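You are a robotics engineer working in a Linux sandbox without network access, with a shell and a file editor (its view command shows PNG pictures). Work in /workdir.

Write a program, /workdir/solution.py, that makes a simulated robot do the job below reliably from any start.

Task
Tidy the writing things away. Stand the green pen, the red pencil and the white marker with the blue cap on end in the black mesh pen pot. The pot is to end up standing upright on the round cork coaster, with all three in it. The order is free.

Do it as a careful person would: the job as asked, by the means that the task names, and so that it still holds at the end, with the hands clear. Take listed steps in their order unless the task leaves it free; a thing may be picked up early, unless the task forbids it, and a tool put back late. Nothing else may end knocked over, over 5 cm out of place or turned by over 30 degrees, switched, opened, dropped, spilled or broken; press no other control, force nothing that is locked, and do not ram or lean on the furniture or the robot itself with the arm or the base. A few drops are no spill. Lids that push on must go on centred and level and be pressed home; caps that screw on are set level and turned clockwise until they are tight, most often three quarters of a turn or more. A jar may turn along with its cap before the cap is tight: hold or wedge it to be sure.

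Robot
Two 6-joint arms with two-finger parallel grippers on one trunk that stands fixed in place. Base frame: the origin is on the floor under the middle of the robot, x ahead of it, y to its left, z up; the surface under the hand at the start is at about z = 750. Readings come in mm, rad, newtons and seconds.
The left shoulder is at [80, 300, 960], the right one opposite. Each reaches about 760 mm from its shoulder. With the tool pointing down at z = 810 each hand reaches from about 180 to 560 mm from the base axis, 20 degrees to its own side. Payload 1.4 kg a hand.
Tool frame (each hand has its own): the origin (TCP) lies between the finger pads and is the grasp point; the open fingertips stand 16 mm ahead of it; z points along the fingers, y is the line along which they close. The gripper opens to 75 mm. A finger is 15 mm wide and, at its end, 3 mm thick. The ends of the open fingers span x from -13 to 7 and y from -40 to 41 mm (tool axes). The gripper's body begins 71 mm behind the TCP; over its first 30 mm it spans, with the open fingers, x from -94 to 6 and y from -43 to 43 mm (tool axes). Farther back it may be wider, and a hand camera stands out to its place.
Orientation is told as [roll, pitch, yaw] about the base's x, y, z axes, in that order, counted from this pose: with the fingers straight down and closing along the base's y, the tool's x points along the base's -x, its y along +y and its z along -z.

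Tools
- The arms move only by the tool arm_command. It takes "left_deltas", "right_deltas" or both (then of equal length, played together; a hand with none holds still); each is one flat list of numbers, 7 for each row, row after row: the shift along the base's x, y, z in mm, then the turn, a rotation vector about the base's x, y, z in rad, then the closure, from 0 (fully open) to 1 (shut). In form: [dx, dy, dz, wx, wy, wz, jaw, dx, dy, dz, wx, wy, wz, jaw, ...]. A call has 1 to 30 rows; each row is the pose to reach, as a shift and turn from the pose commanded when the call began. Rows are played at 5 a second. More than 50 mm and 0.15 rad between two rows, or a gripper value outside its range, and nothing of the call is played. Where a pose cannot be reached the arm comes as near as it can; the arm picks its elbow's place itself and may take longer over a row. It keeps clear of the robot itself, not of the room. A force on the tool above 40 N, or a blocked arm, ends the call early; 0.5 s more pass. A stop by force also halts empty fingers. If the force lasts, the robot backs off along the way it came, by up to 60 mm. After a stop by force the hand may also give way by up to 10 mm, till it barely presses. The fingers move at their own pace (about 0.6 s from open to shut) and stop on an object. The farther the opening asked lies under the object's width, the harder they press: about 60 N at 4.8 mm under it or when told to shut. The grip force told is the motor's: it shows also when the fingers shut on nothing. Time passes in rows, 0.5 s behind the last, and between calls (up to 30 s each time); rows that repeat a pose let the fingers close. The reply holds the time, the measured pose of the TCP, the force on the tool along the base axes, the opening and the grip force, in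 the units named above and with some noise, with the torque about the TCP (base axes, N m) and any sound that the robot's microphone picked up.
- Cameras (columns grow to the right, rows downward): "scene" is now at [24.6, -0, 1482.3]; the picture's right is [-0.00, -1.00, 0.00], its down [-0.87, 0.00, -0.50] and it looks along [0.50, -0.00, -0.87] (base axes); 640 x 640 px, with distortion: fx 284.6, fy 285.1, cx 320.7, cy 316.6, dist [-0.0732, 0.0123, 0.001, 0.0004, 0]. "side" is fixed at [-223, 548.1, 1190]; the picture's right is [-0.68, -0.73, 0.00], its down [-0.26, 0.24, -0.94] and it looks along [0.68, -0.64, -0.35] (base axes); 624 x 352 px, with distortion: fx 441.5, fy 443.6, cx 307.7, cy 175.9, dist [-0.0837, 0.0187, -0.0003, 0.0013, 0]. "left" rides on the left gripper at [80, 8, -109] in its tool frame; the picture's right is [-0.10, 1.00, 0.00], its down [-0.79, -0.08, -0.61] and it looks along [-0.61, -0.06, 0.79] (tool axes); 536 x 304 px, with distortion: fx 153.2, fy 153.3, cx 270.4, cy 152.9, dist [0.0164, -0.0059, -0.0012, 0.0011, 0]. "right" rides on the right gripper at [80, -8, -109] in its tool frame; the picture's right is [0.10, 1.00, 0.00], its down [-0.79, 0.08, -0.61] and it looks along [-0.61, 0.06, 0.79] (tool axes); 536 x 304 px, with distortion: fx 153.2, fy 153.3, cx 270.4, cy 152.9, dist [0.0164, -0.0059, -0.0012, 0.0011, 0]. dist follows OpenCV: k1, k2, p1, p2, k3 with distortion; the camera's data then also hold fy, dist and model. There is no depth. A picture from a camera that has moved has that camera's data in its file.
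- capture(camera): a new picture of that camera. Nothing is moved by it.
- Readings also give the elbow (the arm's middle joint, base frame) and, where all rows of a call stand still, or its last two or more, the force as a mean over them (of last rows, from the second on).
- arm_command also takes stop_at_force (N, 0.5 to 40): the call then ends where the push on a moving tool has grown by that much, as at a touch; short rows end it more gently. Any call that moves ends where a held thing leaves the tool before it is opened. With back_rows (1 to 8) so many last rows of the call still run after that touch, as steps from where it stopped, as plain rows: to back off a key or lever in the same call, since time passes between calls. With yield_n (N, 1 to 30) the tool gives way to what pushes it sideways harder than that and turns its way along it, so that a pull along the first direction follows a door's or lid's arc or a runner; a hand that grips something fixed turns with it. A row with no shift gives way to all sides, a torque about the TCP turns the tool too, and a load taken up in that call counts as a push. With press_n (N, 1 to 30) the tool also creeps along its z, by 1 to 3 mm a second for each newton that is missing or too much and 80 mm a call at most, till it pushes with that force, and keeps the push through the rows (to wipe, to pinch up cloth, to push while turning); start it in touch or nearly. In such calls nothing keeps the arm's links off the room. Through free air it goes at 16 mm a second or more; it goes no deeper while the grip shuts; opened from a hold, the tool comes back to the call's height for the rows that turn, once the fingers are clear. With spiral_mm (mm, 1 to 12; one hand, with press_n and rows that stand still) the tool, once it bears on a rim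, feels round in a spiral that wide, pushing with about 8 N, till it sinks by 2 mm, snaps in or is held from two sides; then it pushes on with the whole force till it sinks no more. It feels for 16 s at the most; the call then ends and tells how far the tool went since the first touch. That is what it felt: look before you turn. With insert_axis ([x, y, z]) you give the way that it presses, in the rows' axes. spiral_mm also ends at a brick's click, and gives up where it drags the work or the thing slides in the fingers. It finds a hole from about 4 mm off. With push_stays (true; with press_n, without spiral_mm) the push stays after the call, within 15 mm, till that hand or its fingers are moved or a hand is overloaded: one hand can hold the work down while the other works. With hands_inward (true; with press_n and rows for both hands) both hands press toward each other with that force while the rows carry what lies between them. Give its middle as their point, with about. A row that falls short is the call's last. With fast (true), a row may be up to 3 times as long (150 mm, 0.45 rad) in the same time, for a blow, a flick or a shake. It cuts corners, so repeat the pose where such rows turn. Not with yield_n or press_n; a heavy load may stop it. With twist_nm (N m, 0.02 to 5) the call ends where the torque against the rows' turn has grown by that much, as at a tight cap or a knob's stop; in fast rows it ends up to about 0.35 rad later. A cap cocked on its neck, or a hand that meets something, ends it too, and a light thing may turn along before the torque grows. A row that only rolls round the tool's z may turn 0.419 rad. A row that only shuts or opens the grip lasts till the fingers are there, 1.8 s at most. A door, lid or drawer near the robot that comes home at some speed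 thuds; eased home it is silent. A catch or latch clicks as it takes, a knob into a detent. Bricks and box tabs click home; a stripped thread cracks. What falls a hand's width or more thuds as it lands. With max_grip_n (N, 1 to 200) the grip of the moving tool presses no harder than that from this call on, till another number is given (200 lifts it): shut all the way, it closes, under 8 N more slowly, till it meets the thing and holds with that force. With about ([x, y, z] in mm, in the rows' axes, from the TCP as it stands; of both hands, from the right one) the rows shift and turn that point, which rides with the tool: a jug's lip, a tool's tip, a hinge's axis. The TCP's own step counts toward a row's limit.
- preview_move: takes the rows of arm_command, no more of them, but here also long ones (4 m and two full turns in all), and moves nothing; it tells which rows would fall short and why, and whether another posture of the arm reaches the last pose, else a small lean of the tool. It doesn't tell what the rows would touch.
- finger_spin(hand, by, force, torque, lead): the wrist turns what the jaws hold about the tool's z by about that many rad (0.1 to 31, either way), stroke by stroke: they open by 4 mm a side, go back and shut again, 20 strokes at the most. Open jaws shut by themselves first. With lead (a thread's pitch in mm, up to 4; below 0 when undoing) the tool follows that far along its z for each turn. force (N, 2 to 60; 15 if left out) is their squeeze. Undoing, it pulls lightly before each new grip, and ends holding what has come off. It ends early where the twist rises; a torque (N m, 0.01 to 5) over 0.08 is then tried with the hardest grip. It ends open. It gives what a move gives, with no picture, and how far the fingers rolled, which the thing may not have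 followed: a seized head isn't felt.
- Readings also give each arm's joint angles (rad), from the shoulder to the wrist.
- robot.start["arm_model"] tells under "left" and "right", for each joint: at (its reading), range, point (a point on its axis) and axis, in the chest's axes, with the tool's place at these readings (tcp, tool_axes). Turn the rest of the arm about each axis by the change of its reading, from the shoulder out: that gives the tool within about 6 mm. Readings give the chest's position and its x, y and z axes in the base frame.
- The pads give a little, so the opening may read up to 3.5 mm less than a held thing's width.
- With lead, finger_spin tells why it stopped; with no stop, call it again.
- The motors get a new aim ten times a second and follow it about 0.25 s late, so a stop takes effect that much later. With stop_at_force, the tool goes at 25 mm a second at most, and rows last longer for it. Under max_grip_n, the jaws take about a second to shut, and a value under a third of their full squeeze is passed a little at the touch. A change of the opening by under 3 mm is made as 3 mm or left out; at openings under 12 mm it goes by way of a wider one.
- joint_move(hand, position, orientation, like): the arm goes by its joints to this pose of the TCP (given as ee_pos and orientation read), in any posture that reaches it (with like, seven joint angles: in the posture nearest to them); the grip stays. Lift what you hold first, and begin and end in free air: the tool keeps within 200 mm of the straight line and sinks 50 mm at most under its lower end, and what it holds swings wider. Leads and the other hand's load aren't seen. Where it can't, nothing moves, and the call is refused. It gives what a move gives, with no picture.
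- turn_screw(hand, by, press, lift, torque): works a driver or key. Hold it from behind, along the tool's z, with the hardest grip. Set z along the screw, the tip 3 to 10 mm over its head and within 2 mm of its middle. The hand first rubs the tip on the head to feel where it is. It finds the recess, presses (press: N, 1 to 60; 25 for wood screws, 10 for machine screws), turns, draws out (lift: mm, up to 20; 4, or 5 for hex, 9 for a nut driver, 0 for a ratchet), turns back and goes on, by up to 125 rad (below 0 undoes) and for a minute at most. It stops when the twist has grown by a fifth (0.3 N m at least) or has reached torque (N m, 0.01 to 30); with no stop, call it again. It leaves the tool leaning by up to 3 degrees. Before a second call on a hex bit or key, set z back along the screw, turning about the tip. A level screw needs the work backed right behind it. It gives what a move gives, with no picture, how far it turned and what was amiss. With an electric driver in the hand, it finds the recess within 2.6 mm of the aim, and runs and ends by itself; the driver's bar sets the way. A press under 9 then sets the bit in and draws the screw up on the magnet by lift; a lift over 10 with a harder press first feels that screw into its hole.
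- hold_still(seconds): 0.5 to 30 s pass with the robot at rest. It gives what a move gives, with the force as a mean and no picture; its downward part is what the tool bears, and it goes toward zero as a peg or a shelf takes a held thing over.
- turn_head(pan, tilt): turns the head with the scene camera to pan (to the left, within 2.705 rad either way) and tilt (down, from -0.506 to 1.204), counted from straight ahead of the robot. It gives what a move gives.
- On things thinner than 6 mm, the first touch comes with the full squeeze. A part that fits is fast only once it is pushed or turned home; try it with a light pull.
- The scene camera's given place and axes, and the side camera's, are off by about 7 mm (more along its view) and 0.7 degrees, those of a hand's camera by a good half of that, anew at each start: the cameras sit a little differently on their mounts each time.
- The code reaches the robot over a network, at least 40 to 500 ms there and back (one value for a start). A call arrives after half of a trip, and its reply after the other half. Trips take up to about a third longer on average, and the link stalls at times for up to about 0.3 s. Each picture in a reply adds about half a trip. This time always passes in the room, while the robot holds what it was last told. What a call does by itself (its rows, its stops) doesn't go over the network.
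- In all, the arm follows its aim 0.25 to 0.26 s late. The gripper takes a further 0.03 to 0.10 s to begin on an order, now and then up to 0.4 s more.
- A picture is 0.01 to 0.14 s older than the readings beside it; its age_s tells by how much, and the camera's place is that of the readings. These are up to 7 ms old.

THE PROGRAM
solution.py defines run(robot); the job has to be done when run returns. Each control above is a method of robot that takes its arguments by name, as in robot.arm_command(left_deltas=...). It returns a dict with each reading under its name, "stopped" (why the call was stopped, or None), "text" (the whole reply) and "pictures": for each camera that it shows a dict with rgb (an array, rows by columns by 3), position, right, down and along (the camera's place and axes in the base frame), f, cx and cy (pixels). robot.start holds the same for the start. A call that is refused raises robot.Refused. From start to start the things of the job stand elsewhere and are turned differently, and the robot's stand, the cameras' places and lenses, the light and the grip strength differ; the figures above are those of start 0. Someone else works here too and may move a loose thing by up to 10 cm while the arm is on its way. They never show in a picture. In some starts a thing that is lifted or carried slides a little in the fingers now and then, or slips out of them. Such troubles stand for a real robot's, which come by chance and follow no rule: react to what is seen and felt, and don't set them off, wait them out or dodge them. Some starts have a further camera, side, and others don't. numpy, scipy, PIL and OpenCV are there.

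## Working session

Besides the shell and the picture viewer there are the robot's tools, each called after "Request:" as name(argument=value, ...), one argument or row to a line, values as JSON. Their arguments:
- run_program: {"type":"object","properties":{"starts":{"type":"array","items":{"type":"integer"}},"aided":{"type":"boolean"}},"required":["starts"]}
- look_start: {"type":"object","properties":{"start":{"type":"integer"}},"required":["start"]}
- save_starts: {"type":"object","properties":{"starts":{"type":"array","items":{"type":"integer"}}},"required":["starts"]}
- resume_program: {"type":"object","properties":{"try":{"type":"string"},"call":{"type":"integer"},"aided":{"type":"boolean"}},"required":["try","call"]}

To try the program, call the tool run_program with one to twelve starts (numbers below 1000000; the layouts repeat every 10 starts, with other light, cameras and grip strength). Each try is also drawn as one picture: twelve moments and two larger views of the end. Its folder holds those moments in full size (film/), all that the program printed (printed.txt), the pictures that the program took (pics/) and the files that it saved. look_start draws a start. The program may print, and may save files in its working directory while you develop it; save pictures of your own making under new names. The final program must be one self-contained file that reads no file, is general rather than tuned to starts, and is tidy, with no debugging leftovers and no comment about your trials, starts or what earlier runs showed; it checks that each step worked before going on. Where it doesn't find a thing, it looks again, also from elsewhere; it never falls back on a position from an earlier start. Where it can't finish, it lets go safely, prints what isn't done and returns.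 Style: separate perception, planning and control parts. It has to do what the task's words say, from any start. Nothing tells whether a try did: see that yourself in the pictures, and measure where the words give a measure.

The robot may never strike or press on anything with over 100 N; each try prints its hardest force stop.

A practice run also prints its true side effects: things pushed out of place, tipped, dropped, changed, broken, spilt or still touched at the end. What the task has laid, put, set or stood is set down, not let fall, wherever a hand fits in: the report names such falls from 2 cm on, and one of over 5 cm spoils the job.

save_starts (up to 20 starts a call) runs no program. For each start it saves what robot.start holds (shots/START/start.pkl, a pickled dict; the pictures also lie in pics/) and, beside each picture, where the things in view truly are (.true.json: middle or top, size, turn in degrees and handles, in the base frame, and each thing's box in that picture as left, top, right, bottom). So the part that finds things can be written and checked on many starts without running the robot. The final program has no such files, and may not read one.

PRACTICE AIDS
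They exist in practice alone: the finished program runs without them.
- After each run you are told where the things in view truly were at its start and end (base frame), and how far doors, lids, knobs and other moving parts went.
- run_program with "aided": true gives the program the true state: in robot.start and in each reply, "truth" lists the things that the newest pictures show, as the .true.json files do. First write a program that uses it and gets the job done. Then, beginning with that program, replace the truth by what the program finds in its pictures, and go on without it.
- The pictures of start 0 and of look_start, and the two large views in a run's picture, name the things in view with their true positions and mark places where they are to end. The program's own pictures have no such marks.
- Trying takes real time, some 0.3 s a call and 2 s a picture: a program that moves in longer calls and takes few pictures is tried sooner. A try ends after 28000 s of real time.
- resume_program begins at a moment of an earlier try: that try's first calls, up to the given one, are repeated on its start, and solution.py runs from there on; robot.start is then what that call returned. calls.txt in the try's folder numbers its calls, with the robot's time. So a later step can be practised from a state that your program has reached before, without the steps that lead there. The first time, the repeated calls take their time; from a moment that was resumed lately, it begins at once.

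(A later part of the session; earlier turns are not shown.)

```bash
cd /workdir; ls; ls runs | tail -30; wc -l src/*.py; cat dev/tr.py
```

```text
dev
pics
runs
shots
solution.py
src
start0
007_start6
007_start7
007_start8
007_start9
008_start11
008_start12
008_start13
008_start14
008_start15
008_start16
008_start17
008_start18
009_start19
009_start20
009_start21
009_start22
009_start23
009_start24
014_start24
014_start25
015_start26
015_start27
015_start28
015_start29
015_start30
015_start31
015_start32
015_start33
015_start34
015_start35
   263 src/a_base.py
   170 src/a_model.py
   149 src/b_view.py
   180 src/c_desk.py
   322 src/d_things.py
    75 src/e_calib.py
   452 src/f_plan.py
   226 src/g_control.py
   416 src/h_job.py
  2253 total
from ev import *
r=Run(sys.argv[1])
lo=int(sys.argv[2]) if len(sys.argv)>2 else 0; hi=int(sys.argv[3]) if len(sys.argv)>3 else 1e9
last={};evs={}
for e in r.ev: evs.setdefault(e['at'],[]).append(e)
f0=lambda v:'['+' '.join(f'{x:.0f}' for x in v)+']'
f1=lambda v:'['+' '.join(f'{x:.1f}' for x in v)+']'
for i,(n,k,rep) in enumerate(r.log):
    if not lo<=i<=hi:
        for t in (isinstance(rep,dict) and rep.get('truth')) or []: last[t['name']]=np.array(t['centre'])
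        continue
    s=''
    for e in evs.get(i,[]):
        nm=e['name']
        if nm in('slide','touch_down','grip','open','follow','pot_rod','carry_pot','lay','shift_rod'):
            if nm=='follow' and 'slide' in s: continue
            s+=nm+' '
            if nm=='slide' and e.get('after'):
                a=r.un(e['after'])[0];g=r.un(e['args'][1]);d=g.step_to(a['pose']);s+='miss'+f1(d[:3])+f1(np.degrees(d[3:]))+' '
        elif nm=='locate':
            res=r.un(e['result']);g=r.un(e['args'][2])
            s+='fix '+('NONE ' if res is None else f'{res.match:.2f} '+f1(g.step_to(res.pose)[:3])+f1(np.degrees(g.step_to(res.pose)[3:]))+' ')
        elif nm.startswith('find_'):
            res=r.un(e['result']);th=r.truth(i)
            kind=[a for a in r.un(e['args'][1:3]) if isinstance(a,(Kind,Rod))]
            kind=kind and (kind[0].kind if isinstance(kind[0],Rod) else kind[0])
            t=th.get(TN[kind.name] if kind else 'coaster' if 'coaster' in nm else 'pen pot')
            if res is None:
                if not(kind and t and nm!='find_held' and (t['centre'][2]>780)==(nm=='find_lying')): s+=f'{nm[5:]}:{kind.name if kind else ""} NONE '
                continue
            p=res.rod.middle if kind else res[:3]+([0,0,-3] if 'coaster' in nm else [0,0,49])
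            s+=f'{nm[5:]}{":"+kind.name if kind else ""}'+(f0(p-t['centre']) if t else '?')+(f'({res.score:.0f}) ' if kind else ' ')
    if isinstance(rep,str): s+='REFUSED '+rep
    elif n=='arm_command':
        h='left' if 'left_deltas' in k else 'right'
        s=f"{h[0]}{len(k[h+'_deltas'])//7} {s}w={rep[h+'_gripper_width']} f={f0(rep[h+'_ft_force'])} {rep['stopped'] or ''}"
        if any(w in rep['text'] for w in('sound','hear','thud','click')): s+=' SOUND '+[l for l in rep['text'].split('\n') if any(w in l for w in('sound','hear','thud','click'))][0][:90]
    for t in (isinstance(rep,dict) and rep.get('truth')) or []:
        if t['name'] in('pencil','pen','marker pen','pen pot','coaster'):
            c=np.array(t['centre'])
            if t['name'] not in last or norm(c-last[t['name']])>1.5: s+=f" <{t['name']} {f0(c)} y{t.get('yaw'):.0f} t{t.get('tilt')}>";last[t['name']]=c
    if s: print(i,s)
```

View /workdir/runs/015_start28/film.png

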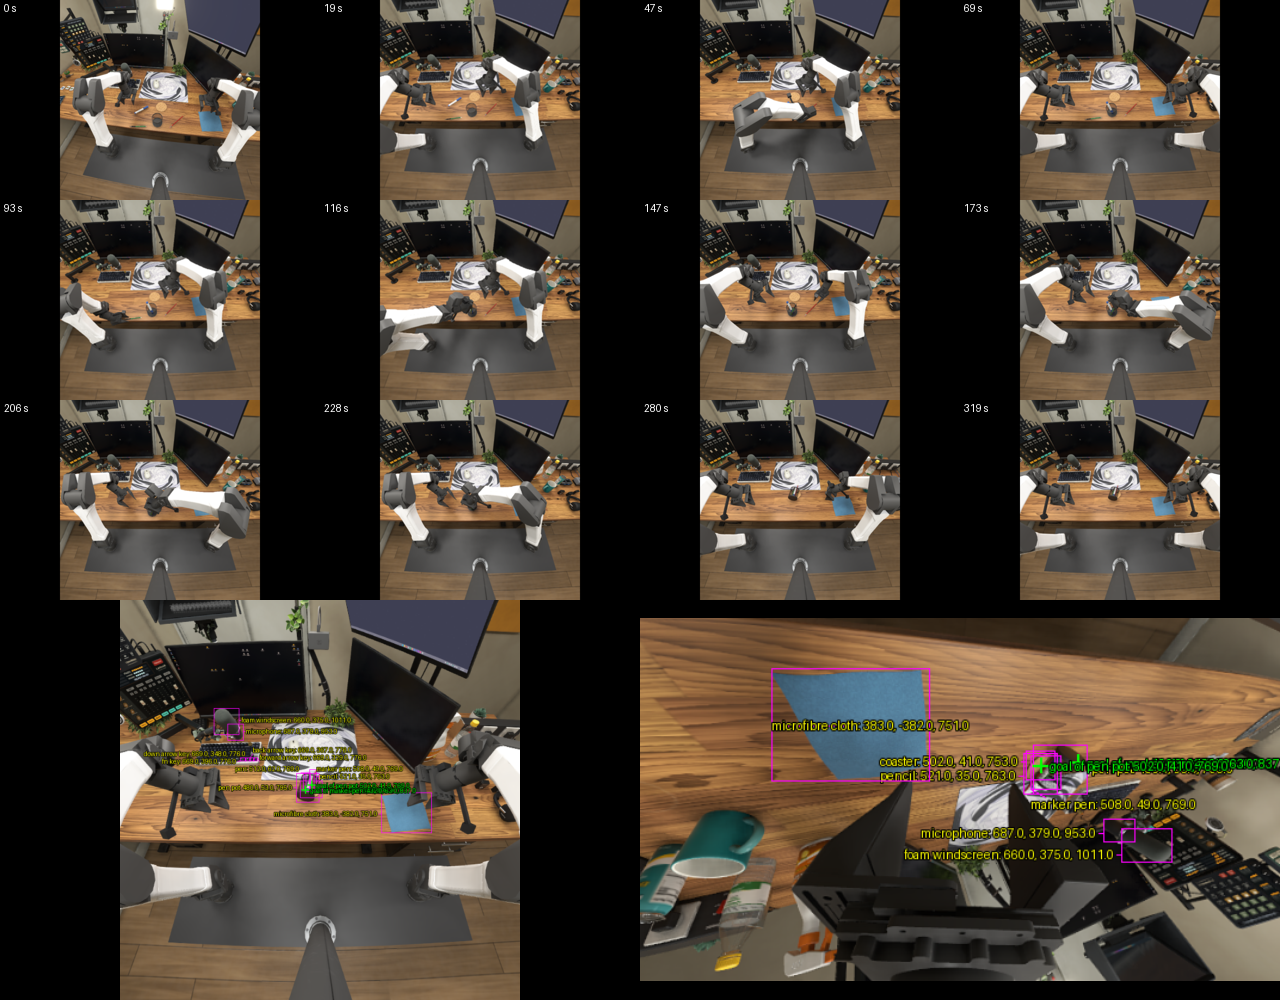

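```bash
cd /workdir/dev; python3 tr.py 15_28 88 150; cat ../runs/015_start28/printed.txt
```

```text
88 l8 follow w=74.9 f=[6 -0 3] 
89 r18 follow w=21.8 f=[-4 3 -4] 
90 r4 open w=74.9 f=[-2 2 -1] 
92 coaster[-5 -6 0] 
93 fix 0.87 [0.0 0.4 0.3][-0.1 -0.0 -0.0] 
94 l13 fix 0.79 [-0.1 0.3 -0.2][-0.0 -0.1 0.0] coaster[-5 -6 0] pot[-2 -5 0] coaster[-5 -6 0] pot[-2 -5 0] potted:marker[-3 -5 -1](129) potted:pen[-1 -4 1](181) potted:pencil[-3 -6 -1](192) carry_pot follow w=74.9 f=[-4 0 0] 
95 r19 follow w=22.2 f=[-2 -3 -0] 
97 fix 0.67 [3.2 -5.4 -4.0][-1.0 -0.6 0.2] 
98 fix 0.87 [0.9 1.6 -1.3][-0.1 -0.4 0.0] 
99 r6 pot[-2 -6 0] potted:marker[-2 -7 -2](92) potted:pen[-1 -5 0](105) potted:pencil[-2 -6 -1](133) slide miss[0.8 2.6 1.3][0.2 -0.2 -0.1] w=22.2 f=[1 2 1] 
101 fix 0.64 [1.0 -2.1 1.3][-0.3 0.3 0.0] 
102 fix 0.87 [0.2 0.4 -0.5][-0.0 -0.1 0.0] 
103 r2 pot[-2 -6 0] potted:marker[-2 -7 -2](89) potted:pen[-1 -5 0](101) potted:pencil[-2 -6 -1](134) slide miss[2.1 0.2 0.9][0.1 -0.2 -0.2] w=22.2 f=[-2 -2 1] 
104 r6 slide miss[-1.2 -1.3 -1.7][-0.4 0.2 -0.1] w=22.2 f=[-2 -4 1] 
105 r7 grip w=5.1 f=[0 -1 1]  <pencil [339 78 831] y68 t65> <pen pot [323 70 802] y25 t4> <pen [324 58 816] y-31 t67> <marker pen [327 83 822] y-100 t72>
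106 r4 slide miss[-0.7 -0.9 -1.4][-0.3 0.3 -0.1] w=5.1 f=[0 -0 -3]  <pencil [335 72 838] y68 t63> <pen pot [319 63 809] y25 t3> <pen [320 52 824] y-27 t66> <marker pen [323 77 829] y-102 t70>
107 r3 follow w=5.1 f=[0 1 -4]  <pencil [337 77 847] y68 t64> <pen pot [321 68 817] y24 t4> <pen [321 57 832] y-30 t67> <marker pen [325 81 837] y-101 t72>
109 fix NONE 
110 fix 0.87 [0.2 0.3 -0.2][-0.0 -0.0 -0.0] 
111 r7 carried_pot[1 -5 1] coaster[-5 -5 0] slide miss[-1.3 0.4 2.6][0.3 0.3 -0.4] w=5.1 f=[-6 -5 -1]  <pencil [378 70 853] y68 t65> <pen pot [362 62 823] y24 t4> <pen [363 50 838] y-31 t67> <marker pen [366 75 844] y-101 t73>
113 fix 0.78 [-2.7 3.7 -3.1][0.1 -0.5 0.0] 
114 fix 0.86 [0.3 0.3 -0.1][-0.0 -0.0 -0.0] 
115 r14 carried_pot[0 -4 -1] coaster[-5 -5 0] slide miss[-35.7 6.6 10.7][1.5 7.6 1.2] w=3.1 f=[-10 -3 5]  <pencil [449 62 831] y48 t55> <pen pot [421 56 805] y31 t11> <pen [416 74 825] y32 t55> <marker pen [435 66 823] y-130 t62> <coaster [500 43 753] y-105 t0>
117 fix 0.78 [-1.3 3.5 6.7][-1.0 0.4 0.7] 
118 fix 0.88 [0.1 0.3 0.1][-0.1 0.0 -0.0] 
119 r9 carried_pot[-11 -4 5] coaster[-3 -4 0] slide miss[-24.5 8.5 3.5][2.0 5.6 1.4] w=7.4 f=[-9 0 8]  <pencil [480 50 827] y22 t43> <pen pot [440 57 811] y33 t29> <pen [449 69 824] y15 t52> <marker pen [465 57 821] y-158 t68> <coaster [502 42 753] y-106 t0>
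121 fix 0.76 [-1.3 1.3 -1.1][-0.0 0.9 0.3]  <pencil [483 50 826] y21 t41> <pen pot [442 58 812] y33 t30> <pen [451 69 824] y14 t52> <marker pen [468 58 821] y-159 t68>
122 fix 0.89 [-0.1 -0.4 0.2][0.0 -0.0 -0.0]  <marker pen [469 57 820] y-160 t68>
123 r3 carried_pot: NONE slide miss[17.3 7.9 13.3][2.3 -4.2 0.0] w=9.8 f=[-9 -1 8]  <pencil [491 53 823] y21 t35> <pen pot [449 61 812] y33 t37> <pen [459 73 823] y14 t50> <marker pen [475 61 819] y-160 t65>
124 r11 touch_down w=9.8 f=[-10 -2 5] 
125 r4 open w=15.6 f=[-6 -4 -1]  <pencil [521 35 763] y-12 t3> <pen pot [480 53 795] y78 t90> <pen [512 62 769] y-13 t20> <marker pen [508 49 769] y168 t108>
126 r10 slide miss[4.2 0.4 -6.8][-0.8 -0.4 0.3] w=15.6 f=[4 4 -1] 
127 l13 follow w=74.9 f=[4 3 4] 
128 r19 follow w=15.6 f=[4 -1 1] 
129 r4 open w=74.9 f=[1 -0 0] 
131 coaster[-3 -7 0] 
132 fix 0.89 [-0.0 -0.0 0.8][-0.0 0.0 0.0] 
133 l23 fix 0.84 [-0.3 -0.3 0.3][-0.0 -0.0 -0.2] coaster[-5 -7 0] pot: NONE coaster[-7 -7 0] lying:marker NONE lying:pen NONE lying:pencil NONE follow w=74.9 f=[0 1 2] 
135 fix 0.89 [0.5 1.3 0.1][0.3 0.2 -0.0] 
136 l23 pot: NONE coaster[-10 -6 0] lying:marker NONE lying:pen NONE lying:pencil NONE follow w=74.9 f=[-0 -2 -1] 
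137 r18 follow w=74.9 f=[-2 -1 3] 
139 fix 0.88 [1.7 -1.6 1.7][0.1 0.2 -0.3] 
140 r18 pot: NONE coaster: NONE lying:marker NONE lying:pen NONE lying:pencil NONE follow w=74.9 f=[0 -0 -1] 
141 l10 follow w=74.9 f=[-5 -4 -1] 
143 fix 0.91 [-2.4 -2.2 -5.0][-1.0 -0.1 -0.1] 
144 l10 pot: NONE coaster: NONE lying:marker NONE lying:pen NONE lying:pencil NONE follow w=74.9 f=[3 1 1] 
145 r22 follow w=74.9 f=[-3 2 0] 
147 fix 0.84 [-1.6 3.5 -0.6][0.3 0.1 0.2] 
148 r22 pot: NONE coaster: NONE lying:marker NONE lying:pen NONE lying:pencil NONE follow w=74.9 f=[3 -1 0] 
[10 t=7] pot_rod left marker
[38 t=68] pot_rod left pen
[67 t=132] pot_rod right pencil
[94 t=189] carry_pot right 
Trying again: the pot does not hang in the fingers
Not done: the pot was not found; the coaster was not found; the marker was not found; the pen was not found; the pencil was not found
calls 149 clock 318.9 cpu 92
```

```bash
cd /workdir; cat src/h_job.py
```

```text
# ======================================================================
# The job
# ======================================================================

class Job:
    """Surveys the desk, does the next thing that is wanting, and surveys again."""

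    MOST_STEPS, MOST_TRIES, MOST_SHIFTS, MOST_STAGINGS, MOST_CARRIES = 30, 6, 2, 3, 3
    ROD_GRIP_N, POT_GRIP_N = 30, 30
    CENTRED, ON_COASTER = 6.0, 10.0
    LANDING_SLIP = 3.5

    def __init__(self, robot):
        self.robot = robot
        self.arms = {hand: Arm(robot, hand) for hand in HANDS}
        self.eyes = Eyes(robot, self.arms)
        self.scene = Scene()
        self.failed = {thing: [] for thing in (*KINDS, "pot")}
        self.shifts, self.stagings, self.carries = Counter(), 0, 0

    # ---- moving about

    def other(self, arm):
        return next(other for other in self.arms.values() if other is not arm)

    def space(self, arm, without=(), keep_off=()):
        """The free space of an arm, with the other where it is and clear of further spheres."""
        other = np.concatenate([self.other(arm).spheres, *keep_off])
        return Space(arm.kin, self.eyes.desk, self.scene, other, without)

    def spaces(self, *without):
        return {hand: self.space(arm, without) for hand, arm in self.arms.items()}

    def travel(self, arm, postures, width=None):
        """Takes a free route to the first posture that has one, and tells which; the fingers may go to a new width."""
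        width = arm.opening if width is None else width
        for index, posture in enumerate(postures):
            path = self.space(arm).route(arm.posture, posture, max(width, arm.width), arm.load)
            if path is not None:
                arm.opening = width
                arm.follow(path, BRISK if arm.held is None else LADEN)
                return index
        raise NoRoute(f"no free route for the {arm.hand} arm")

    def go_to(self, arm, pose, width=None):
        self.travel(arm, [arm.kin.solve(pose)[0]], width)

    def park(self, arm):
        posture = plan_parking(arm.hand, self.space(arm))
        if arm.miss(arm.kin.pose(posture)) > 35:
            self.travel(arm, [posture])
        if arm.opening < OPEN - 3:
            arm.open(OPEN)

    def park_both(self):
        """Parks the arms in whichever order is free."""
        first, second = self.arms.values()
        with suppress(NoRoute):
            self.park(first)
        self.park(second)
        self.park(first)

    def watch(self, arm, targets, worker_poses=(), distance=250.0, anew=False):
        """Brings a hand's camera to where it sees the targets and is clear of the other arm at its poses."""
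        worker = self.other(arm)
        covers = [worker.kin.spheres(worker.kin.solve(pose)[0], 30) for pose in worker_poses] or [worker.spheres]
        space = self.space(arm, keep_off=covers)
        postures = plan_lookout(space, arm.model.mount, arm.half_field, targets, covers[-1], arm.posture, distance)
        if anew:
            postures = postures[norm(arm.kin.pose(postures).apply(arm.model.mount.p) - (arm.pose @ arm.model.mount).p) > 90]
        with suppress(NoRoute):
            self.travel(arm, postures[:3], OPEN)

    # ---- looking

    def survey(self):
        """Reads the whole desk with the arms out of the way; looks from elsewhere for what does not show."""
        self.park_both()
        views, last = self.eyes.survey(self.scene.coaster), self.scene
        self.scene = read_scene(views, self.eyes.desk, last)
        for arm, targets in self.search_places():
            self.watch(arm, targets)
            views += self.eyes.look(arm)[:-1]
            self.scene = read_scene(views, self.eyes.desk, last)
            self.park(arm)

    def search_places(self):
        """Arms and what they are to look at, for as long as something does not show."""
        desk = self.eyes.desk
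        for arm in self.arms.values():
            if self.scene.pot is not None and (self.scene.missing() or self.scene.presumed):
                yield arm, pot_outline(self.scene.pot)
        for sideways in (130, -130, 330, -330):
            if self.scene.missing():
                place = desk_places(desk).mean(0) + sideways * np.cross(UP, desk.inward)
                yield self.arms["left" if place[1] > 0 else "right"], places_around(place, 70, 70)

    def wanting(self):
        """What is not done, in words."""
        scene = self.scene
        wanting = [f"the {name} was not found" for name in scene.missing()]
        wanting += [f"the {kind.name} is not in the pot" for kind in scene.lying]
        if self.pot_astray():
            wanting.append("the pot is not on the middle of the coaster")
        return wanting

    def pot_astray(self):
        scene, allowed = self.scene, self.CENTRED if self.carries < self.MOST_CARRIES else self.ON_COASTER
        return scene.pot is not None and scene.coaster is not None and scene.off_centre() > allowed

    def follow_pot(self, views):
        """Finds the pot and what stands in it again; tells how far it is from where it was."""
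        scene, before = self.scene, self.scene.pot
        pot = find_pot(views, places_around(before, 150, 4), scene.ground)
        if pot is None:
            raise Setback("the pot is not to be seen")
        scene.move_pot(pot)
        for kind, rod in scene.potted.items():
            found = find_potted(views, kind, pot, rod)
            scene.potted[kind] = found.rod if found else rod
        return norm(pot - before)

    def follow_rod(self, views, kind, tolerance):
        """Finds a lying rod again, which has to be about where it was."""
        before = self.scene.lying[kind]
        found = find_lying(views, kind, lambda points: within_reach(self.eyes.desk, points), before)
        if found is None:
            raise Setback(f"the {kind.name} is not to be seen")
        self.scene.lying[kind] = found.rod
        if norm(found.rod.ends - before.ends).max() > tolerance:
            raise Setback(f"the {kind.name} is not where it was")
        return found.rod

    def measure_held(self, arm, views):
        """Finds how the rod sits in the fingers now; tells whether it was seen."""
        found = find_held(views, arm.pose, arm.held, self.scene.pot)
        if found:
            arm.held = found.rod.moved(arm.pose.inverse())
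        return found is not None

    # ---- rods

    def pick(self, arm, grasp):
        kind = grasp.held.kind
        self.go_to(arm, hovering(arm.kin, grasp.pose(self.scene.lying[kind])), grasp.width)
        views = self.eyes.look(arm)
        rod = self.follow_rod(views, kind, 25)
        if pick_merit(self.space(arm, [kind]), grasp, rod, spare=0.0) is None:
            raise Setback(f"the fingers do not fit round the {kind.name}")
        try:
            arm.slide(skimming(grasp.pose(rod), kind))
            view = self.eyes.hand(arm)
            if view:
                rod = self.follow_rod([view], kind, 12)
            arm.slide(grasp.pose(rod).shifted(2 * UP), tolerance=3.0)
            arm.touch_down()
            arm.grip(self.ROD_GRIP_N)
            arm.held = grasp.made_at(arm.pose, rod)
            self.check_grip(arm)
        except Setback:
            arm.open(grasp.width)
            arm.slide(hovering(arm.kin, arm.pose))
            raise
        del self.scene.lying[kind]
        arm.slide(hovering(arm.kin, arm.pose, 40))
        self.check_grip(arm)

    @staticmethod
    def check_grip(arm):
        if not arm.grips_rod():
            raise Setback(f"the {arm.held.kind.name} is not in the fingers")

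    def watch_insertion(self, arm, held, insertion, also=(), anew=False):
        targets = np.concatenate([pot_outline(self.scene.pot), held.moved(insertion.hover).spheres[::2, :3]])
        self.watch(self.other(arm), targets, (*also, insertion.away, insertion.seated, insertion.hover), anew=anew)

    def insert(self, arm, insertion):
        """Stands the held rod in the pot, with the other hand's camera looking on."""
        kind, onlooker, unseen = arm.held.kind, self.other(arm), 0
        for _ in range(6):
            self.go_to(arm, insertion.hover)
            self.check_grip(arm)
            views = self.eyes.look(onlooker)
            pot_moved = self.follow_pot(views) > 30
            if not self.measure_held(arm, views):
                unseen += 1
                if unseen > 2:
                    raise Setback(f"the {kind.name} is not to be seen in the fingers")
                self.watch_insertion(arm, arm.held, insertion, anew=True)
                continue
            if pot_moved:
                self.park(onlooker)
            insertion = plan_insertion(self.space(arm), self.scene, arm.held, insertion)
            if insertion is None:
                raise Setback(f"the {kind.name} cannot go into the pot as it is held")
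            if pot_moved:
                self.watch_insertion(arm, arm.held, insertion)
            elif arm.miss(insertion.hover) < 22 and self.lower(arm, insertion):
                return
        raise Setback(f"the {kind.name} could not be brought over the pot")

    def lower(self, arm, insertion):
        """Lowers the rod and lets it go on the pot's floor; if it does not get there, draws it out again."""
        up, kind = unit(insertion.hover.p - insertion.seated.p), arm.held.kind
        arm.slide(insertion.hover, tolerance=3.5)
        seated = False
        try:
            arm.slide(insertion.seated.shifted(9 * up))
            self.check_grip(arm)
            views = self.eyes.look(self.other(arm))
            self.follow_pot(views)
            self.measure_held(arm, views)
            foot = min(arm.held.moved(arm.pose).ends - self.scene.pot, key=lambda end: end[2])
            if norm(foot[:2]) < POT_INSIDE + 3 and foot[2] < 30:
                arm.touch_down(-up)
                self.scene.potted[kind], seated = arm.held.moved(arm.pose), True
        finally:
            if seated or not arm.grips_rod():
                arm.open(release_width(kind))
                arm.slide(arm.pose.shifted(insertion.away.p - insertion.seated.p))
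            else:
                arm.slide(insertion.hover)
        return seated

    def lay(self, arm):
        """Lays the held rod on a free part of the desk, toward the pot."""
        with suppress(NoRoute):
            self.park(self.other(arm))
        poses = plan_laying(self.space(arm), arm.held, self.scene.pot)[:40:8]
        pose = poses[self.travel(arm, [arm.kin.solve(hovering(arm.kin, pose, 40))[0] for pose in poses])]
        self.eyes.hand(arm)
        arm.slide(pose.shifted(6 * UP))
        self.put_down(arm)

    @staticmethod
    def put_down(arm):
        arm.touch_down()
        arm.open(release_width(arm.held.kind))
        arm.slide(hovering(arm.kin, arm.pose))

    def pot_rod(self, grasp, insertion):
        arm = self.arms[grasp.hand]
        at_rod = grasp.pose(self.scene.lying[grasp.held.kind])
        self.watch_insertion(arm, grasp.held, insertion, (at_rod, hovering(arm.kin, at_rod)))
        self.pick(arm, grasp)
        self.insert(arm, insertion)

    def shift_rod(self, grasp):
        """Brings a rod that cannot go into the pot from where it lies to a better place."""
        arm = self.arms[grasp.hand]
        self.pick(arm, grasp)
        self.lay(arm)
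        self.shifts[grasp.held.kind] += 1

    # ---- the pot

    def plan_carrying(self, goal, hands=HANDS, like=None):
        spaces, bare_spaces = self.spaces(*self.scene.potted), self.spaces("pot")
        plans = [plan_carry(hand, spaces[hand], bare_spaces[hand], self.scene, goal, self.failed["pot"], like)
                 for hand in hands]
        return max(filter(None, plans), key=lambda plan: plan.merit, default=None)

    def take_pot(self, arm, carry):
        """Brings the fingers down on either side of the pot's wall and shuts them."""
        for _ in range(4):
            self.go_to(arm, backed(carry.pose(self.scene.pot), RIM_APPROACH), RIM_WIDTH)
            if self.follow_pot(self.eyes.look(arm, self.other(arm))) > 30:
                raise Setback("the pot is not where it was")
            carry = self.plan_carrying(carry.goal, [arm.hand], carry)
            if carry is None:
                raise Setback("no free place on the pot's rim")
            if arm.miss(backed(carry.pose(self.scene.pot), RIM_APPROACH)) < 22:
                break
        else:
            raise Setback("the hand could not be brought over the pot's rim")
        try:
            arm.slide(backed(carry.pose(self.scene.pot), 42))
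            if self.follow_pot(self.eyes.look(arm, self.other(arm))) > 8:
                raise Setback("the pot is not where it was")
            arm.slide(backed(carry.pose(self.scene.pot), 40), tolerance=2.5)
            arm.slide(carry.pose(self.scene.pot), tolerance=3.0)
            arm.grip(self.POT_GRIP_N)
            if not arm.grips_wall():
                raise Setback("the fingers have not shut on the pot's wall alone")
        except Setback:
            self.leave_pot(arm)
            raise
        return carry

    @staticmethod
    def leave_pot(arm):
        arm.open(RIM_WIDTH - 6)
        arm.slide(backed(arm.pose, RIM_APPROACH))

    def carry_pot(self, carry, onto_coaster):
        """Carries the pot low over the desk and sets it down at the carry's goal."""
        arm, scene = self.arms[carry.hand], self.scene
        ends = ((scene.pot, 0), (carry.goal, 1))
        poses = [carry.pose((scene.pot + carry.goal) / 2 + POT_LIFT * UP, 0.5)]
        poses += [backed(carry.pose(*end), back) for end in ends for back in (RIM_APPROACH, 0)]
        self.watch(self.other(arm), np.concatenate([pot_outline(carry.goal), pot_outline(scene.pot)[::2]]), poses, 290)
        carry = self.take_pot(arm, carry)
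        start, goal, lift = scene.pot, carry.goal, POT_LIFT + 16 * bool(scene.lying)
        underside = arm.pose.inverse().apply(start)
        try:
            arm.slide(arm.pose.shifted(lift * UP), tolerance=6.0)
            for _ in range(8):
                views = self.eyes.look(arm, self.other(arm))
                found = find_carried_pot(views, arm.pose.apply(underside))
                if found is None or found[2] < scene.ground(found) + 2:
                    raise Setback("the pot does not hang in the fingers")
                pot, lean = found[:3], at_height(found[3:], 0)
                underside = arm.pose.inverse().apply(pot)
                if onto_coaster:
                    seen = find_coaster(views, places_around(goal, 130, 3), pot)
                    goal = scene.coaster = goal if seen is None else seen
                # A leaning pot rights itself under the fingers, and the hand slips outward as it presses.
                aim = goal - 0.7 * POT_HEIGHT * lean - self.LANDING_SLIP * unit(arm.outward)
                to_go = norm((aim - pot)[:2])
                if to_go < 2.5:
                    break
                left = 105 if to_go > 140 else 0
                aim = at_height(aim + left * unit(pot - aim), DESK_Z + lift + POT_RADIUS * norm(lean))
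                R = carry.pose(aim, 1 - left / max(norm(goal - start), 105)).R
                arm.slide(Pose(aim - R @ underside, R), tolerance=2.0 if to_go < 20 else None)
        finally:
            self.set_down(arm, arm.pose.apply(underside))
        self.shifts.clear()
        self.carries += onto_coaster

    def set_down(self, arm, pot):
        """Sets the pot, which hangs at this place, straight down."""
        self.scene.move_pot(at_height(pot, self.scene.ground(pot)))
        try:
            if arm.grips_wall():
                arm.slide(arm.pose.shifted(-max(pot[2] - self.scene.pot[2] - 5, 0) * UP))
                arm.touch_down()
        finally:
            self.leave_pot(arm)

    # ---- the whole

    def attempt(self, thing, step, plan, *details):
        """Does a step with a thing, and remembers the plan if it fails."""
        try:
            step(plan, *details)
        except Setback:
            self.failed[thing].append(plan)
            raise
        return True

    def stage_pot(self):
        """Carries the pot to a free place where both hands get at it; False if that cannot be."""
        if self.stagings >= self.MOST_STAGINGS:
            return False
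        carry = next(filter(None, map(self.plan_carrying, staging_places(self.eyes.desk, self.scene))), None)
        self.stagings += 1
        return carry is not None and self.attempt("pot", self.carry_pot, carry, False)

    def next_step(self):
        """Does the first thing that can be done; False if there is none."""
        scene, failed = self.scene, self.failed
        if scene.pot is None:
            return False
        rods = sorted((rod for kind, rod in scene.lying.items() if len(failed[kind]) < self.MOST_TRIES),
                      key=lambda rod: len(failed[rod.kind]) // 3)
        for rod in rods:
            plan = plan_potting(self.spaces(rod.kind), scene, rod, failed[rod.kind])
            if plan:
                return self.attempt(rod.kind, self.pot_rod, *plan)
        for rod in rods:
            grasp = self.shifts[rod.kind] < self.MOST_SHIFTS and any_grasp(self.spaces(rod.kind), rod, failed[rod.kind])
            if grasp:
                return self.attempt(rod.kind, self.shift_rod, grasp)
        if any(any_grasp(self.spaces(rod.kind, "pot"), rod, []) for rod in rods) and self.stage_pot():
            return True
        if not self.pot_astray() or scene.room_for_pot(scene.coaster) < 3 or len(failed["pot"]) >= 2 * self.MOST_TRIES:
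            return False
        carry = self.plan_carrying(scene.coaster)
        if carry:
            return self.attempt("pot", self.carry_pot, carry, True)
        return scene.off_centre() > self.ON_COASTER and self.stage_pot()

    def free_hands(self):
        """Lays down what a hand still holds; straight down, if there is no way to a free place."""
        for arm in self.arms.values():
            if arm.grips_rod():
                try:
                    self.lay(arm)
                except NoRoute:
                    height = np.min(arm.held.moved(arm.pose).ends[:, 2]) - DESK_Z
                    arm.slide(arm.pose.shifted(-max(height - 25, 0) * UP))
                    self.put_down(arm)
            elif arm.held is not None:
                arm.open(release_width(arm.held.kind))

    def tidy(self):
        """Works until all is done or nothing more can be; tells what is wanting."""
        for steps_left in range(self.MOST_STEPS, -1, -1):
            try:
                if self.eyes.desk is None:
                    self.eyes.face_desk()
                self.free_hands()
                self.survey()
                if not (self.wanting() and steps_left > 2 and self.next_step()):
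                    break
            except (Setback, ValueError, np.linalg.LinAlgError, cv2.error) as setback:
                print(f"Trying again: {setback}")
        return self.wanting()


def run(robot):
    wanting = Job(robot).tidy()
    print("Not done: " + "; ".join(wanting) if wanting else "Done: all three stand in the pot, the pot on the coaster.")
```

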